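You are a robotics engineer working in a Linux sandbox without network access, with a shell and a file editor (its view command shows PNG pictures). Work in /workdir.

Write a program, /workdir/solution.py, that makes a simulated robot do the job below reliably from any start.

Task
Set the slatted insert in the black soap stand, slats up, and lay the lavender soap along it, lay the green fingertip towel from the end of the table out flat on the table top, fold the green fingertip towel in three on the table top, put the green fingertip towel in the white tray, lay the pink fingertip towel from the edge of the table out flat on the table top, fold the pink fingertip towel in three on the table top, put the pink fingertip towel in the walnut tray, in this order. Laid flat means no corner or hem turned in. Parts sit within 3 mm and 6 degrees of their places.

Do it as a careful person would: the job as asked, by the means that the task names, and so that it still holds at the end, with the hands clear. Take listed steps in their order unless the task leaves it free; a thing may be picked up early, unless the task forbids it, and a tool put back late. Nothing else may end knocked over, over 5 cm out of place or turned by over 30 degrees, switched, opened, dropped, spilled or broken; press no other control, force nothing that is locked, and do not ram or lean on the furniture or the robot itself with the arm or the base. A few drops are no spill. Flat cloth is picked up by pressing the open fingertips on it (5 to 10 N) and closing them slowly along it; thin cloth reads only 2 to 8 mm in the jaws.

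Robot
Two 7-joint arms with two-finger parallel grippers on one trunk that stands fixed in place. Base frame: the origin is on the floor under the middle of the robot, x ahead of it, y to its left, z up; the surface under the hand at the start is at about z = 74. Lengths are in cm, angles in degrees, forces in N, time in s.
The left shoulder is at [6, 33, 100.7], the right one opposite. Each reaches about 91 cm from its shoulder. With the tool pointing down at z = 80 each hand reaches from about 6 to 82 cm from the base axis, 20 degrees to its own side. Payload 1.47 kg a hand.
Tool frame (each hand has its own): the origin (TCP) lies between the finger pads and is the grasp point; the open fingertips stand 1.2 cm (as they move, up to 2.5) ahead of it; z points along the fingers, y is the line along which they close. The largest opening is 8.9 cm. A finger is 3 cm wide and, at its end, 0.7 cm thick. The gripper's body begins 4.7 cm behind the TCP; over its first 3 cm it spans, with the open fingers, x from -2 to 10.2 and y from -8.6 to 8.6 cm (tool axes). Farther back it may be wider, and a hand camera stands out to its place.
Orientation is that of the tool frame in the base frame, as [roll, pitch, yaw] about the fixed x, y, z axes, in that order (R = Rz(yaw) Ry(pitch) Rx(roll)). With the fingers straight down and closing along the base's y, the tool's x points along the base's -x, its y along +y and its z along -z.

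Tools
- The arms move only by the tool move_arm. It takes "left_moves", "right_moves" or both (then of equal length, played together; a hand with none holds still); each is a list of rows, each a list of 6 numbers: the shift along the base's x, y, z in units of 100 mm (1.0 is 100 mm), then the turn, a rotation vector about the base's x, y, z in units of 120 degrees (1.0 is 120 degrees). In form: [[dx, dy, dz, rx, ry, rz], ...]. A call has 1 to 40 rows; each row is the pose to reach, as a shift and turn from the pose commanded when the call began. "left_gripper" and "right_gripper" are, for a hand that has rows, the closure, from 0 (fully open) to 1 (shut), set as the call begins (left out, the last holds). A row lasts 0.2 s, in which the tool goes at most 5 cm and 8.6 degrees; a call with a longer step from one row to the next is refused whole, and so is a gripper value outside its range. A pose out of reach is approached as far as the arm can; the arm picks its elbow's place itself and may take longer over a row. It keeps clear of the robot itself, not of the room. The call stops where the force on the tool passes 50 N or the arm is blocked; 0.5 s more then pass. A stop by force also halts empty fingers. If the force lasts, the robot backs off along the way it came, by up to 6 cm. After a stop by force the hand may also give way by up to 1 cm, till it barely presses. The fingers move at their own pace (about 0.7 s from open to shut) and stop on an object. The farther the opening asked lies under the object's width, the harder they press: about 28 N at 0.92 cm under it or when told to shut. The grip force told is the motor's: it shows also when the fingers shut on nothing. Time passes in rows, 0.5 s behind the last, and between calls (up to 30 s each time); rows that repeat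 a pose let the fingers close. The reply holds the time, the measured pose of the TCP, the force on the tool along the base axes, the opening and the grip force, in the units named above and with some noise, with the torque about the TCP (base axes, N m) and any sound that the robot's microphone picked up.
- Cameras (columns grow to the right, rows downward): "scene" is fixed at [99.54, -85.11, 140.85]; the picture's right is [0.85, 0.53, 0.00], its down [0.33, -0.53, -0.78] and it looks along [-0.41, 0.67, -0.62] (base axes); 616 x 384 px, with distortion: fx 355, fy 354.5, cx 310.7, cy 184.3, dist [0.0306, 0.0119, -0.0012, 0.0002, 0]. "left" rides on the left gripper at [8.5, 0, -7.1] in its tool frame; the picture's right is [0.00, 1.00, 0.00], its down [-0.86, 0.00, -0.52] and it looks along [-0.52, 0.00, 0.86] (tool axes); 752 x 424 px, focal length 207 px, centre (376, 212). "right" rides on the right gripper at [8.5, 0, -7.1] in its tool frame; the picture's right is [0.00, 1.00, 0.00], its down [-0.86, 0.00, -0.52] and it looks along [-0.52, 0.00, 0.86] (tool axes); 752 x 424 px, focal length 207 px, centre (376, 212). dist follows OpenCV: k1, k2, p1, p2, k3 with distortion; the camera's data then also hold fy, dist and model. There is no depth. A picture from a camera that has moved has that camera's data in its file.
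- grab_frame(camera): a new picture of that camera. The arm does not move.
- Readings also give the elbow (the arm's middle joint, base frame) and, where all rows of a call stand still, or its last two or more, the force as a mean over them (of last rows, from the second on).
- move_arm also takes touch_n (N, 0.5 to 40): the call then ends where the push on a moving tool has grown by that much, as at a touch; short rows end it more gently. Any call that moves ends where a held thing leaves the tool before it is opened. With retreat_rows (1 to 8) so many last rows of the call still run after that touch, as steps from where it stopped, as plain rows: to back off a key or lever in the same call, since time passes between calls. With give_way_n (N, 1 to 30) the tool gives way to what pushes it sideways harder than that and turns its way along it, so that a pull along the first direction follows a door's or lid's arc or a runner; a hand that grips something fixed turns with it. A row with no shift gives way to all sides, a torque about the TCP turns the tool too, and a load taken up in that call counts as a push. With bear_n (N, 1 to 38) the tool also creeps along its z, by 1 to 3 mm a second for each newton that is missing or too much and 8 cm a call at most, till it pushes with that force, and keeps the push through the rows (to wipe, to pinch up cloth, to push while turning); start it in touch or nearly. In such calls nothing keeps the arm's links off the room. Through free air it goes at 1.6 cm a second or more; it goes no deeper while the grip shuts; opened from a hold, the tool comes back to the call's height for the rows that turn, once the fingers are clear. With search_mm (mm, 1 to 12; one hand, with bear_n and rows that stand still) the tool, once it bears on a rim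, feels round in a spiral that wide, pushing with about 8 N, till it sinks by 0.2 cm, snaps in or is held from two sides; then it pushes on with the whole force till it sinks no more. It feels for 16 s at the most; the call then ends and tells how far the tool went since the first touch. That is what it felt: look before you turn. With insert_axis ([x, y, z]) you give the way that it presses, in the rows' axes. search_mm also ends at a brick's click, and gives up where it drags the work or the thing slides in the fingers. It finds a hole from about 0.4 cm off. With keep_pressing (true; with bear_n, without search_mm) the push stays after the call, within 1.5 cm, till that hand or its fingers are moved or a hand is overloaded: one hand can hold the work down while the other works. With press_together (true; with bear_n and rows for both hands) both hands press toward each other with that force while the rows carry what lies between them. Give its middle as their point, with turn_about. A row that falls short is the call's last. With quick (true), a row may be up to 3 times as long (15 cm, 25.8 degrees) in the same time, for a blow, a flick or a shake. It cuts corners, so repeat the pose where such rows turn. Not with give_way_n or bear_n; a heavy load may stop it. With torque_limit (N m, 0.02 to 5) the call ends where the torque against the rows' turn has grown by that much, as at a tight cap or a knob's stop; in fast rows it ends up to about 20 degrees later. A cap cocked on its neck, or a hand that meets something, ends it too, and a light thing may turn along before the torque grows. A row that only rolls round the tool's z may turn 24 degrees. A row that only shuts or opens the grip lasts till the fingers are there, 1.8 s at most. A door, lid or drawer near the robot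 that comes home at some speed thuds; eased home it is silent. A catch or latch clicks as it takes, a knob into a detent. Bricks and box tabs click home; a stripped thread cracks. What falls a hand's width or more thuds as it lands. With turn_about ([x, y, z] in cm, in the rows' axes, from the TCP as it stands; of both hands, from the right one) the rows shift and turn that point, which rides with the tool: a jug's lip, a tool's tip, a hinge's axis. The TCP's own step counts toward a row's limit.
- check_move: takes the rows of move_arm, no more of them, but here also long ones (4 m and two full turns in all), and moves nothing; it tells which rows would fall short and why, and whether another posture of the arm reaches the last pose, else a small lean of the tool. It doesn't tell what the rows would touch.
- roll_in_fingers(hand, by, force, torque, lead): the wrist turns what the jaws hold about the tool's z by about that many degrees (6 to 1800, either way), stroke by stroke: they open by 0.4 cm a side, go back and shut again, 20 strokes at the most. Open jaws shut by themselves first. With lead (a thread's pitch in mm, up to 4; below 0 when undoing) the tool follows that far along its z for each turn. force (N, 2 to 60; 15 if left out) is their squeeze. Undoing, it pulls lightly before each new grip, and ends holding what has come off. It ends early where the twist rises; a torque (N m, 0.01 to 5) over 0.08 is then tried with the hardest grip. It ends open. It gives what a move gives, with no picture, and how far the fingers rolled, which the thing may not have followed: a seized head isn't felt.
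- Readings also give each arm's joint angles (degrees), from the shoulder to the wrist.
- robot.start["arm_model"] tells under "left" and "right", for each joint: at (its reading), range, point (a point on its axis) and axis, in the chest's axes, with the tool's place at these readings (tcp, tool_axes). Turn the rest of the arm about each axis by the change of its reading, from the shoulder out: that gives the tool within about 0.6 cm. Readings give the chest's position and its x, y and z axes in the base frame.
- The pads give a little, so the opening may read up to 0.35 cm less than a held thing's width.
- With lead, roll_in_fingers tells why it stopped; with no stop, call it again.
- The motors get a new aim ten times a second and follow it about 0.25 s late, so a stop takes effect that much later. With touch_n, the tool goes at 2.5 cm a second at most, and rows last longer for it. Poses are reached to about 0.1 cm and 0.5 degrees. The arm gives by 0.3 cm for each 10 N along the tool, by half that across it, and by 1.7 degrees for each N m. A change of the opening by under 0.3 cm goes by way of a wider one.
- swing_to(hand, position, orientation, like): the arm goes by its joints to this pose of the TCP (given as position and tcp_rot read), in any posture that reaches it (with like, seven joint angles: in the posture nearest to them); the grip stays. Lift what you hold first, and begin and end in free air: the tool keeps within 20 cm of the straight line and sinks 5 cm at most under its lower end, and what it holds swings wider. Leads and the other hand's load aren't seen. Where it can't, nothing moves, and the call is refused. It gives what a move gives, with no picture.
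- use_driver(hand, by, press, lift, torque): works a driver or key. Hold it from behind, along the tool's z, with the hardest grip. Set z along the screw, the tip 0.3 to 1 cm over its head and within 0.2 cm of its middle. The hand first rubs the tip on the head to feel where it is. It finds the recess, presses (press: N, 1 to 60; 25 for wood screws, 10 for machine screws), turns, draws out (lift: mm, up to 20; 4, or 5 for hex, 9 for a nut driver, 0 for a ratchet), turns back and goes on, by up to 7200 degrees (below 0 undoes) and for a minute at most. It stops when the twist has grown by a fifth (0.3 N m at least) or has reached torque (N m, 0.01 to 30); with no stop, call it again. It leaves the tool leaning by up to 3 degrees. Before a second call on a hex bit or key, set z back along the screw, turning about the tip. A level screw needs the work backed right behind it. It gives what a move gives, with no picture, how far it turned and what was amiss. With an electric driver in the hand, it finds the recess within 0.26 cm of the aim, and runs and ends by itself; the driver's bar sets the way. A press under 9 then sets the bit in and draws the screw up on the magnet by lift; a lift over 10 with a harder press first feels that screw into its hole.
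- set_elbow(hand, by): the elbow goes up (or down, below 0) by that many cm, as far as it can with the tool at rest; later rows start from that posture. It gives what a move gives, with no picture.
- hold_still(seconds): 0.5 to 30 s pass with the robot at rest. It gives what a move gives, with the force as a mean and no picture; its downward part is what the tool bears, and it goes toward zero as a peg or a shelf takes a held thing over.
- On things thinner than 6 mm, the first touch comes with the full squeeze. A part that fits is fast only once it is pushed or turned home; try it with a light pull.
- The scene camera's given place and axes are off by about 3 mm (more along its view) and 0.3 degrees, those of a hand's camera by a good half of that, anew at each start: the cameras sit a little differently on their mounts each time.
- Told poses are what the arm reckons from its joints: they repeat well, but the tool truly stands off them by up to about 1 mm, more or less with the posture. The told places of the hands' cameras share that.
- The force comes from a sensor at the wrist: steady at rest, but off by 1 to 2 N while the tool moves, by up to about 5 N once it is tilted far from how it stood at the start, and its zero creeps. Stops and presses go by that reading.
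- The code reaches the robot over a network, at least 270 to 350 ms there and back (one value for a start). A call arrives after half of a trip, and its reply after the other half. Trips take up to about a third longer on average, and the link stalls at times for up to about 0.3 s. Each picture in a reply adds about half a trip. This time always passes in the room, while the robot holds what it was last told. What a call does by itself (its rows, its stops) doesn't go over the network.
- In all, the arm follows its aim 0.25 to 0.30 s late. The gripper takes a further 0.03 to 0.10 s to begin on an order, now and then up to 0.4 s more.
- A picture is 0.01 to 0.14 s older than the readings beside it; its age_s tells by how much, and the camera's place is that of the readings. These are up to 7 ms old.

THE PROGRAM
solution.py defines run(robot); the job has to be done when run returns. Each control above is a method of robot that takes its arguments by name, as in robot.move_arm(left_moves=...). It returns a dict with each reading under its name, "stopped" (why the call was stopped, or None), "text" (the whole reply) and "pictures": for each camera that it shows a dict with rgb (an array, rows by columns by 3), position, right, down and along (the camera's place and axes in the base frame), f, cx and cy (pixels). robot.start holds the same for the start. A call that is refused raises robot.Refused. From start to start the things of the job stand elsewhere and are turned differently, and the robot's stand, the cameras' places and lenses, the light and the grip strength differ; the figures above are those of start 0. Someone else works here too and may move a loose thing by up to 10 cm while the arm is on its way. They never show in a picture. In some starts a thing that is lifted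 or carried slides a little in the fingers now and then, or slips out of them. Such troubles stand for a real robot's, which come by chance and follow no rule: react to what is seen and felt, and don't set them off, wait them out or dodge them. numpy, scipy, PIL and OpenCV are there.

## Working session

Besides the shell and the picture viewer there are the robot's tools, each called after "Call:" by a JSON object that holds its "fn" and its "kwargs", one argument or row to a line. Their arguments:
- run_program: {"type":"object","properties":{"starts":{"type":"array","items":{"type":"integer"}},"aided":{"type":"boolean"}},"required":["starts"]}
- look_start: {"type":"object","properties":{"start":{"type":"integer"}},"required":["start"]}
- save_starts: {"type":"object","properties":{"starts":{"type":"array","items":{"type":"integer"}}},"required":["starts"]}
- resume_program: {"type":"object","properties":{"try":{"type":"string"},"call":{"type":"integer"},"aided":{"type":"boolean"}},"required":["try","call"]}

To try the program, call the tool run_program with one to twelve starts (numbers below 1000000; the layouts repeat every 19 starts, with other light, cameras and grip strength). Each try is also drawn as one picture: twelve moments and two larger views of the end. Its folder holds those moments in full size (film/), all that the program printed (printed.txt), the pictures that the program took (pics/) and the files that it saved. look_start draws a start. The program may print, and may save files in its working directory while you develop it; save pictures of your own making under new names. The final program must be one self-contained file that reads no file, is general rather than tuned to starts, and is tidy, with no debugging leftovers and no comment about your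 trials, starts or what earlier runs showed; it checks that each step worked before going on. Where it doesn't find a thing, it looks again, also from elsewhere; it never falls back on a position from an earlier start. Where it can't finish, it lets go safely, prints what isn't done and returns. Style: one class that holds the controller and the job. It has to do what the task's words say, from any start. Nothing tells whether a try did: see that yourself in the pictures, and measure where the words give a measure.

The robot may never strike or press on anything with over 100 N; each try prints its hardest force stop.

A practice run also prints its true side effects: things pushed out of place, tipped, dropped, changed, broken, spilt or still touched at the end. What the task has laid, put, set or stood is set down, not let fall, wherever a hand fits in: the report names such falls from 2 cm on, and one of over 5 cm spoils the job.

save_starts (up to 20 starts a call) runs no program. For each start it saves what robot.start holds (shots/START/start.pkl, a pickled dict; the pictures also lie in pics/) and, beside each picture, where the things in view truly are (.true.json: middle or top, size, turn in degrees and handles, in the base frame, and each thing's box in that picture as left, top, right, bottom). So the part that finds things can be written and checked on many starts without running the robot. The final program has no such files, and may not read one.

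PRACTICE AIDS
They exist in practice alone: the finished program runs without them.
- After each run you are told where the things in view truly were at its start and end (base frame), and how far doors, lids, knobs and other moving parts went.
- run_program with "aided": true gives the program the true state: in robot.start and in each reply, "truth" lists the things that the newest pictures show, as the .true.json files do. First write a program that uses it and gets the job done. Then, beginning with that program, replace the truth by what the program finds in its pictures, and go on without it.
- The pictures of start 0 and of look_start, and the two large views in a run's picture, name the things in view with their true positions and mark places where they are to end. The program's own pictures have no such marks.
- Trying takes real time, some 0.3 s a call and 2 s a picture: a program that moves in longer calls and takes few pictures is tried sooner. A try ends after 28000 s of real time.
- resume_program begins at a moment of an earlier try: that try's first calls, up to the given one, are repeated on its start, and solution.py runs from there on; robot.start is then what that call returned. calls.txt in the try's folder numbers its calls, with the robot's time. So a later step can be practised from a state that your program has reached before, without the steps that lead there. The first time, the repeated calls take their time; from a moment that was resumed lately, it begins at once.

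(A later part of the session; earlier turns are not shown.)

Call:
{"fn": "run_program", "kwargs": {
  "starts": [88,89,90,91,92,93,94,95,96,97,98,99],
  "aided": true
}}

```text
start 88: the program ran to its end; ended at 722 s after 275 calls; force stops 1, the hardest at 50 N; side effects: none; picture: runs/027_start88/film.png
truly, at the start (base frame, cm): slatted insert middle [51.0, 7.0, 74.8], turned 7.0 degrees; lavender soap middle [53.0, -10.3, 75.1], turned -43.0 degrees; fingertip towel middle [58.7, 30.3, 76.5], its own corners [[63.6, 29.5, 74.3], [58.5, 21.4, 74.3], [51.8, 22.4, 74.3], [66.7, 34.6, 74.3]], 23% lying open; table top top [65.0, -25.5, 74.0], turned -90.0 degrees; tray white top [41.5, -48.8, 74.6], turned -1.0 degrees; fingertip towel middle [35.0, 28.2, 76.0], its own corners [[38.3, 35.8, 74.3], [44.0, 27.9, 74.3], [23.0, 23.2, 74.3], [36.1, 33.4, 76.7]], 34% lying open; tray walnut top [44.6, -27.6, 74.6], turned 9.0 degrees; walnut tray middle [44.6, -27.6, 75.3], turned 9.0 degrees; soap stand middle [62.0, -3.5, 74.9], turned -90.0 degrees
truly, at the end (base frame, cm): slatted insert middle [62.0, -3.6, 75.8], turned -90.0 degrees; lavender soap middle [62.1, -3.5, 77.8], turned 90.0 degrees; fingertip towel middle [41.1, -48.7, 75.6], its own corners [[26.8, -44.8, 76.8], [55.3, -45.0, 76.3], [55.0, -53.8, 74.9], [25.8, -51.5, 74.9]], 35% lying open; table top top [65.0, -25.5, 74.0], turned -90.0 degrees; tray white top [41.5, -48.8, 74.6], turned -1.0 degrees; fingertip towel middle [45.4, -27.5, 75.6], its own corners [[58.4, -20.4, 74.9], [29.3, -26.3, 75.3], [32.3, -34.4, 76.6], [60.6, -28.9, 76.7]], 36% lying open; tray walnut top [44.6, -27.6, 74.6], turned 9.0 degrees; walnut tray middle [44.6, -27.6, 75.3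], turned 9.0 degrees; soap stand middle [62.0, -3.5, 74.9], turned -90.0 degrees; white tray middle [41.5, -48.8, 75.3], turned -1.0 degrees
722

start 89: the program ran to its end; ended at 709 s after 266 calls; force stops 1, the hardest at 50 N; side effects: none; picture: runs/027_start89/film.png
truly, at the start (base frame, cm): slatted insert middle [51.4, -2.8, 74.8], turned 54.0 degrees; lavender soap middle [72.5, -16.0, 75.1], turned 63.0 degrees; fingertip towel middle [58.7, 20.4, 76.5], its own corners [[63.6, 19.6, 74.3], [58.5, 11.5, 74.3], [51.8, 12.4, 74.3], [66.7, 24.7, 74.3]], 23% lying open; table top top [65.0, -35.5, 74.0], turned -90.0 degrees; tray white top [43.8, -57.6, 74.6], turned -6.0 degrees; fingertip towel middle [38.4, 18.2, 75.9], its own corners [[40.2, 25.7, 74.3], [48.4, 17.7, 74.3], [26.0, 14.1, 74.3], [39.1, 23.3, 75.8]], 36% lying open; tray walnut top [44.0, -37.6, 74.6], turned 6.0 degrees; walnut tray middle [44.0, -37.6, 75.3], turned 6.0 degrees; soap stand middle [62.0, -13.5, 74.9], turned -90.0 degrees
truly, at the end (base frame, cm): slatted insert middle [62.1, -13.3, 75.8], turned 90.0 degrees; lavender soap middle [62.1, -13.4, 77.8], turned 89.0 degrees; fingertip towel middle [43.3, -57.8, 75.6], its own corners [[31.7, -53.1, 77.5], [28.5, -58.9, 75.1], [54.7, -64.2, 74.9], [56.2, -54.4, 76.4]], 36% lying open; table top top [65.0, -35.5, 74.0], turned -90.0 degrees; tray white top [43.8, -57.6, 74.6], turned -6.0 degrees; fingertip towel middle [44.9, -36.9, 75.6], its own corners [[57.5, -30.3, 74.9], [29.0, -36.9, 75.6], [31.4, -41.4, 76.3], [59.2, -39.9, 76.9]], 35% lying open; tray walnut top [44.0, -37.6, 74.6], turned 6.0 degrees; walnut tray middle [44.0, -37.6, 75.3], turned 6.0 degrees; soap stand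 middle [62.0, -13.5, 74.9], turned -90.0 degrees
709

start 90: the program ran to its end; ended at 468 s after 175 calls; force stops 0; side effects: none; picture: runs/027_start90/film.png
truly, at the start (base frame, cm): slatted insert middle [67.2, 23.1, 74.8], turned -61.0 degrees; lavender soap middle [71.4, -10.4, 75.1], turned 173.0 degrees; fingertip towel middle [63.7, 40.4, 76.5], its own corners [[68.5, 39.6, 74.3], [63.5, 31.5, 74.3], [56.8, 32.4, 74.3], [71.7, 44.7, 74.3]], 23% lying open; table top top [70.0, -15.5, 74.0], turned -90.0 degrees; tray white top [51.9, -36.3, 74.6], turned -9.0 degrees; fingertip towel middle [40.0, 38.2, 76.0], its own corners [[43.3, 45.8, 74.3], [49.0, 37.9, 74.3], [28.0, 33.2, 74.3], [41.1, 43.5, 76.7]], 34% lying open; tray walnut top [47.8, -16.2, 74.6], turned -5.0 degrees; white tray middle [51.9, -36.3, 75.3], turned -9.0 degrees; blue pyjama top middle [67.4, -69.9, 76.9], its own corners (two of the hem, then the upper outer ends) [[72.2, -71.9, 74.2], [65.7, -71.4, 74.1], [58.9, -72.0, 74.1], [73.9, -66.2, 74.1]], the middle of its top edge [61.9, -68.5, 76.2], 20% lying open
truly, at the end (base frame, cm): slatted insert middle [67.0, 6.3, 75.8], turned -91.0 degrees; lavender soap middle [67.0, 6.5, 77.8], turned -90.0 degrees; fingertip towel middle [51.5, -36.3, 75.6], its own corners [[38.1, -30.0, 76.2], [65.7, -33.8, 76.2], [65.1, -42.7, 74.9], [36.1, -38.6, 74.9]], 35% lying open; table top top [70.0, -15.5, 74.0], turned -90.0 degrees; tray white top [51.9, -36.3, 74.6], turned -9.0 degrees; fingertip towel middle [48.3, -16.1, 75.6], its own corners [[34.8, -10.5, 75.0], [35.9, -19.2, 77.7], [60.6, -21.8, 76.5], [61.1, -12.2, 75.0]], 35% lying open; tray walnut top [47.8, -16.2, 74.6], turned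 -5.0 degrees; walnut tray middle [47.8, -16.2, 75.3], turned -5.0 degrees; white tray middle [51.9, -36.3, 75.3], turned -9.0 degrees; soap stand middle [67.0, 6.5, 74.9], turned -90.0 degrees
468

start 91: the program ran to its end; ended at 680 s after 266 calls; force stops 0; side effects: none; picture: runs/027_start91/film.png
truly, at the start (base frame, cm): slatted insert middle [63.4, 13.5, 74.8], turned -68.0 degrees; lavender soap middle [68.7, -17.7, 75.1], turned 124.0 degrees; fingertip towel middle [58.7, 30.3, 76.5], its own corners [[63.6, 29.6, 74.3], [58.5, 21.5, 74.3], [52.2, 22.2, 74.3], [66.7, 34.7, 74.3]], 23% lying open; table top top [65.0, -25.5, 74.0], turned -90.0 degrees; tray white top [47.1, -48.4, 74.6], turned -7.0 degrees; fingertip towel middle [39.6, 26.9, 75.9], its own corners [[41.7, 34.3, 74.3], [49.5, 26.9, 74.3], [27.8, 21.8, 74.3], [39.1, 32.7, 77.1]], 39% lying open; tray walnut top [42.8, -26.1, 74.6], turned 10.0 degrees; white tray middle [47.1, -48.4, 75.3], turned -7.0 degrees; blue pyjama top middle [62.4, -79.9, 76.9], its own corners (two of the hem, then the upper outer ends) [[67.2, -81.9, 74.2], [60.7, -81.4, 74.1], [53.9, -82.0, 74.1], [68.9, -76.2, 74.1]], the middle of its top edge [56.9, -78.5, 76.2], 20% lying open
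truly, at the end (base frame, cm): slatted insert middle [62.1, -3.5, 75.8], turned -90.0 degrees; lavender soap middle [62.0, -3.4, 77.8], turned -90.0 degrees; fingertip towel middle [46.2, -48.4, 75.5], its own corners [[58.6, -54.4, 76.9], [59.6, -45.3, 75.2], [33.9, -41.2, 74.9], [33.3, -52.2, 76.6]], 36% lying open; table top top [65.0, -25.5, 74.0], turned -90.0 degrees; tray white top [47.1, -48.4, 74.6], turned -7.0 degrees; fingertip towel middle [43.7, -26.0, 75.6], its own corners [[57.4, -27.7, 76.3], [54.5, -18.6, 75.0], [29.0, -25.0, 75.0], [32.2, -32.2, 77.5]], 35% lying open; tray walnut top [42.8, -26.1, 74.6], turned 10.0 degrees; walnut tray middle [42.8, -26.1, 75.3], turned 10.0 degrees; soap stand middle [62.0, -3.5, 74.9], turned -90.0 degrees; white tray middle [47.1, -48.4, 75.3], turned -7.0 degrees
680

start 92: the program ran to its end; ended at 495 s after 191 calls; force stops 0; side effects: none; picture: runs/027_start92/film.png
truly, at the start (base frame, cm): slatted insert middle [57.8, 4.4, 74.8], turned -104.0 degrees; lavender soap middle [71.4, -23.4, 75.1], turned -45.0 degrees; fingertip towel middle [63.7, 25.4, 76.5], its own corners [[68.5, 24.6, 74.3], [63.5, 16.5, 74.3], [56.8, 17.4, 74.3], [71.7, 29.7, 74.3]], 23% lying open; table top top [70.0, -30.5, 74.0], turned -90.0 degrees; tray white top [49.0, -53.4, 74.6], turned -8.0 degrees; fingertip towel middle [44.2, 26.4, 76.0], its own corners [[47.2, 34.3, 74.3], [53.9, 25.6, 74.3], [31.8, 23.1, 74.3], [45.5, 31.4, 75.5]], 35% lying open; tray walnut top [47.3, -31.2, 74.6], turned -5.0 degrees; walnut tray middle [47.3, -31.2, 75.3], turned -5.0 degrees; soap stand middle [67.0, -8.5, 74.9], turned -90.0 degrees; white tray middle [49.0, -53.4, 75.3], turned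 -8.0 degrees
truly, at the end (base frame, cm): slatted insert middle [66.9, -8.3, 75.8], turned -89.0 degrees; lavender soap middle [67.0, -8.2, 77.8], turned 90.0 degrees; fingertip towel middle [49.3, -54.0, 75.5], its own corners [[33.1, -54.1, 75.0], [62.2, -60.8, 75.0], [64.6, -51.8, 76.3], [36.0, -49.0, 76.8]], 37% lying open; table top top [70.0, -30.5, 74.0], turned -90.0 degrees; tray white top [49.0, -53.4, 74.6], turned -8.0 degrees; fingertip towel middle [47.8, -31.0, 75.5], its own corners [[32.9, -26.7, 74.9], [62.4, -27.2, 74.9], [62.1, -35.6, 76.5], [33.1, -33.3, 76.4]], 35% lying open; tray walnut top [47.3, -31.2, 74.6], turned -5.0 degrees; walnut tray middle [47.3, -31.2, 75.3], turned -5.0 degrees; soap stand middle [67.0, -8.5, 74.9], turned -90.0 degrees; white tray middle [49.0, -53.4, 75.3], turned -8.0 degrees
494

start 93: the program ran to its end; ended at 983 s after 373 calls; force stops 0; side effects: none; picture: runs/027_start93/film.png
truly, at the start (base frame, cm): slatted insert middle [65.1, -9.0, 74.8], turned -173.0 degrees; lavender soap middle [77.4, -13.0, 75.1], turned -122.0 degrees; fingertip towel middle [63.7, 35.4, 76.5], its own corners [[68.5, 34.6, 74.3], [63.5, 26.5, 74.3], [56.8, 27.4, 74.3], [71.7, 39.7, 74.3]], 23% lying open; table top top [70.0, -20.5, 74.0], turned -90.0 degrees; tray white top [48.8, -41.3, 74.6], turned -2.0 degrees; fingertip towel middle [44.9, 37.8, 75.8], its own corners [[48.0, 45.1, 74.3], [54.6, 35.6, 74.3], [32.8, 35.0, 74.3], [46.4, 42.2, 75.8]], 36% lying open; tray walnut top [50.9, -23.0, 74.6], turned 3.0 degrees; walnut tray middle [50.9, -23.0, 75.3], turned 3.0 degrees; soap stand middle [67.0, 1.5, 74.9], turned -90.0 degrees; white tray middle [48.8, -41.3,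 75.3], turned -2.0 degrees
truly, at the end (base frame, cm): slatted insert middle [67.0, 1.8, 75.8], turned -91.0 degrees; lavender soap middle [67.0, 1.5, 77.8], turned 90.0 degrees; fingertip towel middle [48.0, -41.5, 75.5], its own corners [[32.7, -38.3, 74.9], [62.1, -36.4, 74.9], [62.9, -44.8, 76.4], [33.7, -45.5, 76.2]], 35% lying open; table top top [70.0, -20.5, 74.0], turned -90.0 degrees; tray white top [48.8, -41.3, 74.6], turned -2.0 degrees; fingertip towel middle [51.0, -22.6, 75.6], its own corners [[64.9, -17.1, 74.9], [35.8, -19.5, 75.3], [37.5, -28.4, 75.6], [65.9, -25.4, 76.2]], 36% lying open; tray walnut top [50.8, -23.0, 74.6], turned 3.0 degrees; walnut tray middle [50.8, -23.0, 75.3], turned 3.0 degrees; white tray middle [48.8, -41.3, 75.3], turned -2.0 degrees; soap stand middle [67.0, 1.5, 74.9], turned -90.0 degrees
983

start 94: the program ran to its end; ended at 457 s after 183 calls; force stops 1, the hardest at 50 N; side effects: none; picture: runs/027_start94/film.png
truly, at the start (base frame, cm): slatted insert middle [57.6, -6.4, 74.8], turned 76.0 degrees; lavender soap middle [71.3, -34.7, 75.1], turned -65.0 degrees; fingertip towel middle [58.7, 10.4, 76.5], its own corners [[63.6, 9.6, 74.3], [58.5, 1.5, 74.3], [51.8, 2.4, 74.3], [66.7, 14.7, 74.3]], 23% lying open; table top top [65.0, -45.5, 74.0], turned -90.0 degrees; tray white top [48.5, -67.9, 74.6], turned 4.0 degrees; fingertip towel middle [35.0, 8.2, 76.0], its own corners [[38.3, 15.8, 74.3], [44.0, 7.9, 74.3], [23.0, 3.2, 74.3], [36.1, 13.5, 76.7]], 34% lying open; tray walnut top [43.1, -49.1, 74.6], turned -4.0 degrees; walnut tray middle [43.1, -49.1, 75.3], turned -4.0 degrees; soap stand middle [62.0, -23.5, 74.9], turned -90.0 degrees; white tray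 middle [48.5, -67.9, 75.3], turned 4.0 degrees
truly, at the end (base frame, cm): slatted insert middle [62.0, -23.3, 75.8], turned 90.0 degrees; lavender soap middle [62.0, -23.4, 77.8], turned 90.0 degrees; fingertip towel middle [48.6, -67.8, 75.6], its own corners [[35.6, -65.3, 76.9], [34.6, -71.1, 75.3], [60.7, -71.9, 74.9], [61.2, -62.4, 76.2]], 37% lying open; table top top [65.0, -45.5, 74.0], turned -90.0 degrees; tray white top [48.5, -67.9, 74.6], turned 4.0 degrees; fingertip towel middle [43.3, -49.0, 75.6], its own corners [[55.5, -54.5, 76.5], [56.0, -45.0, 75.0], [29.7, -43.8, 75.0], [30.6, -52.1, 76.2]], 35% lying open; tray walnut top [43.1, -49.1, 74.6], turned -4.0 degrees; soap stand middle [62.0, -23.5, 74.9], turned -90.0 degrees; walnut tray middle [43.1, -49.1, 75.3], turned -4.0 degrees
456

start 95: the program ran to its end; ended at 846 s after 322 calls; force stops 0; side effects: none; picture: runs/027_start95/film.png
truly, at the start (base frame, cm): slatted insert middle [81.0, 1.1, 74.8], turned 19.0 degrees; lavender soap middle [64.5, -19.9, 75.1], turned -33.0 degrees; fingertip towel middle [63.7, 25.4, 76.5], its own corners [[68.5, 24.6, 74.3], [63.5, 16.5, 74.3], [56.8, 17.4, 74.3], [71.7, 29.7, 74.3]], 23% lying open; table top top [70.0, -30.5, 74.0], turned -90.0 degrees; tray white top [54.7, -52.9, 74.6], turned -2.0 degrees; fingertip towel middle [40.0, 23.2, 76.0], its own corners [[43.3, 30.8, 74.3], [49.0, 22.9, 74.3], [28.0, 18.2, 74.3], [41.1, 28.5, 76.7]], 34% lying open; tray walnut top [48.0, -33.2, 74.6], turned 2.0 degrees; walnut tray middle [48.0, -33.2, 75.3], turned 2.0 degrees; soap stand middle [67.0, -8.5, 74.9], turned -90.0 degrees; white tray middle [54.7, -52.9, 75.3], turned -2.0 degrees
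truly, at the end (base frame, cm): slatted insert middle [67.1, -8.2, 75.8], turned 90.0 degrees; lavender soap middle [67.1, -8.1, 77.8], turned 90.0 degrees; fingertip towel middle [54.5, -53.3, 75.5], its own corners [[68.4, -48.9, 76.3], [39.9, -50.6, 76.6], [39.3, -56.4, 74.9], [68.8, -57.8, 74.9]], 36% lying open; table top top [70.0, -30.5, 74.0], turned -90.0 degrees; tray white top [54.7, -52.9, 74.6], turned -2.0 degrees; fingertip towel middle [48.0, -33.1, 75.6], its own corners [[62.5, -36.5, 76.6], [34.3, -37.6, 76.0], [32.9, -29.9, 74.9], [61.8, -27.8, 74.9]], 34% lying open; tray walnut top [48.0, -33.2, 74.6], turned 2.0 degrees; walnut tray middle [48.0, -33.2, 75.3], turned 2.0 degrees; soap stand middle [67.0, -8.5, 74.9], turned -90.0 degrees; white tray middle [54.7, -52.9, 75.3], turned -2.0 degrees
846

start 96: the program ran to its end; ended at 657 s after 257 calls; force stops 0; side effects: none; picture: runs/027_start96/film.png
truly, at the start (base frame, cm): slatted insert middle [58.0, -18.4, 74.8], turned 95.0 degrees; lavender soap middle [72.3, 10.1, 75.1], turned 106.0 degrees; fingertip towel middle [63.7, 25.3, 76.5], its own corners [[68.6, 24.5, 74.3], [63.5, 16.4, 74.3], [56.8, 17.4, 74.3], [71.7, 29.6, 74.3]], 23% lying open; table top top [70.0, -30.5, 74.0], turned -90.0 degrees; tray white top [51.9, -54.0, 74.6], turned 0.0 degrees; fingertip towel middle [40.0, 23.2, 76.0], its own corners [[43.3, 30.8, 74.3], [49.0, 22.9, 74.3], [28.0, 18.2, 74.3], [41.1, 28.4, 76.7]], 34% lying open; tray walnut top [49.9, -34.3, 74.6], turned -5.0 degrees; walnut tray middle [49.9, -34.3, 75.3], turned -5.0 degrees; soap stand middle [67.0, -8.5, 74.9], turned -90.0 degrees; white tray middle [51.9, -54.0, 75.3], turned 0.0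 degrees
truly, at the end (base frame, cm): slatted insert middle [67.0, -8.2, 75.8], turned 90.0 degrees; lavender soap middle [66.9, -8.2, 77.8], turned -90.0 degrees; fingertip towel middle [51.6, -54.0, 75.5], its own corners [[64.6, -49.5, 76.5], [64.1, -59.4, 74.9], [37.6, -58.4, 74.9], [38.9, -50.7, 77.3]], 35% lying open; table top top [70.0, -30.5, 74.0], turned -90.0 degrees; tray white top [51.9, -54.0, 74.6], turned 0.0 degrees; fingertip towel middle [50.4, -34.2, 75.6], its own corners [[36.9, -29.7, 74.9], [37.5, -36.0, 76.8], [60.5, -41.3, 76.1], [63.3, -29.9, 74.9]], 36% lying open; tray walnut top [49.9, -34.3, 74.6], turned -5.0 degrees; walnut tray middle [49.9, -34.3, 75.3], turned -5.0 degrees; soap stand middle [67.0, -8.5, 74.9], turned -90.0 degrees; white tray middle [51.9, -54.0, 75.3], turned 0.0 degrees
657

start 97: the program ran to its end; ended at 460 s after 177 calls; force stops 0; side effects: none; picture: runs/027_start97/film.png
truly, at the start (base frame, cm): slatted insert middle [55.8, 15.3, 74.8], turned 2.0 degrees; lavender soap middle [61.6, -9.9, 75.1], turned 27.0 degrees; fingertip towel middle [63.7, 35.3, 76.6], its own corners [[68.6, 34.6, 74.3], [63.5, 26.5, 74.3], [57.0, 27.3, 74.3], [71.7, 39.7, 74.3]], 23% lying open; table top top [70.0, -20.5, 74.0], turned -90.0 degrees; tray white top [51.9, -42.3, 74.6], turned -2.0 degrees; fingertip towel middle [45.8, 35.6, 75.8], its own corners [[48.6, 43.1, 74.3], [54.6, 33.4, 74.2], [33.9, 33.1, 74.3], [46.8, 40.4, 77.2]], 37% lying open; tray walnut top [50.4, -24.0, 74.6], turned -5.0 degrees; walnut tray middle [50.4, -24.0, 75.3], turned -5.0 degrees; soap stand middle [67.0, 1.5, 74.9], turned -90.0 degrees; white tray middle [51.9, -42.3, 75.3], turned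 -2.0 degrees
truly, at the end (base frame, cm): slatted insert middle [67.1, 1.3, 75.8], turned -89.0 degrees; lavender soap middle [67.0, 1.7, 77.8], turned 90.0 degrees; fingertip towel middle [51.9, -42.5, 75.5], its own corners [[65.9, -38.7, 76.8], [37.4, -39.6, 76.6], [37.3, -46.5, 74.9], [66.5, -47.0, 74.9]], 37% lying open; table top top [70.0, -20.5, 74.0], turned -90.0 degrees; tray white top [51.9, -42.3, 74.6], turned -2.0 degrees; fingertip towel middle [51.2, -23.5, 75.6], its own corners [[37.3, -18.8, 74.9], [38.7, -26.8, 77.2], [63.8, -29.1, 76.5], [63.6, -19.2, 74.9]], 35% lying open; tray walnut top [50.4, -24.0, 74.6], turned -5.0 degrees; walnut tray middle [50.4, -24.0, 75.3], turned -5.0 degrees; white tray middle [51.9, -42.3, 75.3], turned -2.0 degrees; soap stand middle [67.0, 1.5, 74.9], turned -90.0 degrees
460

start 98: the program ran to its end; ended at 613 s after 240 calls; force stops 0; side effects: none; picture: runs/027_start98/film.png
truly, at the start (base frame, cm): slatted insert middle [79.4, 11.5, 74.8], turned 10.0 degrees; lavender soap middle [70.8, -9.5, 75.1], turned 151.0 degrees; fingertip towel middle [58.7, 30.4, 76.5], its own corners [[63.5, 29.6, 74.3], [58.5, 21.5, 74.3], [51.8, 22.4, 74.3], [66.7, 34.7, 74.3]], 23% lying open; table top top [65.0, -25.5, 74.0], turned -90.0 degrees; tray white top [49.1, -48.5, 74.6], turned -5.0 degrees; fingertip towel middle [35.0, 28.2, 76.0], its own corners [[38.3, 35.8, 74.3], [44.0, 27.9, 74.3], [23.0, 23.2, 74.3], [36.1, 33.5, 76.7]], 34% lying open; tray walnut top [44.9, -28.6, 74.6], turned 1.0 degrees; walnut tray middle [44.9, -28.6, 75.3], turned 1.0 degrees; soap stand middle [62.0, -3.5, 74.9], turned -90.0 degrees; white tray middle [49.1, -48.5, 75.3],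 turned -5.0 degrees
truly, at the end (base frame, cm): slatted insert middle [62.0, -3.2, 75.8], turned 91.0 degrees; lavender soap middle [62.1, -3.1, 77.8], turned -89.0 degrees; fingertip towel middle [49.1, -48.2, 75.6], its own corners [[61.2, -54.5, 74.9], [62.3, -45.2, 76.8], [37.3, -42.1, 77.4], [34.8, -51.5, 75.1]], 35% lying open; table top top [65.0, -25.5, 74.0], turned -90.0 degrees; tray white top [49.1, -48.5, 74.6], turned -5.0 degrees; fingertip towel middle [45.9, -28.4, 75.6], its own corners [[31.8, -25.7, 75.0], [33.1, -32.2, 78.2], [58.7, -34.0, 76.5], [58.1, -23.8, 74.9]], 37% lying open; tray walnut top [44.9, -28.6, 74.6], turned 1.0 degrees; walnut tray middle [44.9, -28.6, 75.3], turned 1.0 degrees; soap stand middle [62.0, -3.5, 74.9], turned -90.0 degrees; white tray middle [49.1, -48.5, 75.3], turned -5.0 degrees
613

start 99: the program ran to its end; ended at 458 s after 190 calls; force stops 1, the hardest at 50 N; side effects: none; picture: runs/027_start99/film.png
truly, at the start (base frame, cm): slatted insert middle [50.8, 7.8, 74.8], turned 95.0 degrees; lavender soap middle [73.0, -6.9, 75.1], turned 41.0 degrees; fingertip towel middle [58.7, 30.3, 76.5], its own corners [[63.6, 29.5, 74.3], [58.5, 21.4, 74.3], [51.8, 22.4, 74.3], [66.7, 34.6, 74.3]], 23% lying open; table top top [65.0, -25.5, 74.0], turned -90.0 degrees; tray white top [43.9, -47.4, 74.6], turned 5.0 degrees; fingertip towel middle [35.0, 28.2, 76.0], its own corners [[38.3, 35.8, 74.3], [44.0, 27.9, 74.3], [23.0, 23.2, 74.3], [36.1, 33.4, 76.7]], 34% lying open; tray walnut top [42.4, -28.3, 74.6], turned 3.0 degrees; white tray middle [43.9, -47.4, 75.3], turned 5.0 degrees; blue pyjama top middle [62.4, -80.0, 76.9], its own corners (two of the hem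, then the upper outer ends) [[67.2, -82.0, 74.2], [60.6, -81.4, 74.1], [53.8, -82.0, 74.1], [68.9, -76.2, 74.1]], the middle of its top edge [56.9, -78.5, 76.2], 20% lying open; walnut tray middle [42.4, -28.3, 75.3], turned 3.0 degrees
truly, at the end (base frame, cm): slatted insert middle [62.1, -3.6, 75.8], turned 90.0 degrees; lavender soap middle [62.1, -3.5, 77.8], turned 90.0 degrees; fingertip towel middle [45.5, -47.4, 75.6], its own corners [[59.2, -41.8, 76.8], [31.0, -46.0, 76.9], [30.0, -50.7, 74.9], [59.4, -51.4, 75.0]], 36% lying open; table top top [65.0, -25.5, 74.0], turned -90.0 degrees; tray white top [43.9, -47.4, 74.6], turned 5.0 degrees; fingertip towel middle [42.9, -27.8, 75.6], its own corners [[28.8, -25.2, 75.2], [30.8, -31.0, 77.9], [55.8, -31.8, 76.4], [55.0, -22.3, 74.9]], 36% lying open; tray walnut top [42.4, -28.3, 74.6], turned 3.0 degrees; walnut tray middle [42.4, -28.3, 75.3], turned 3.0 degrees; white tray middle [43.9, -47.4, 75.3], turned 5.0 degrees; soap stand middle [62.0, -3.5, 74.9], turned -90.0 degrees
458
```

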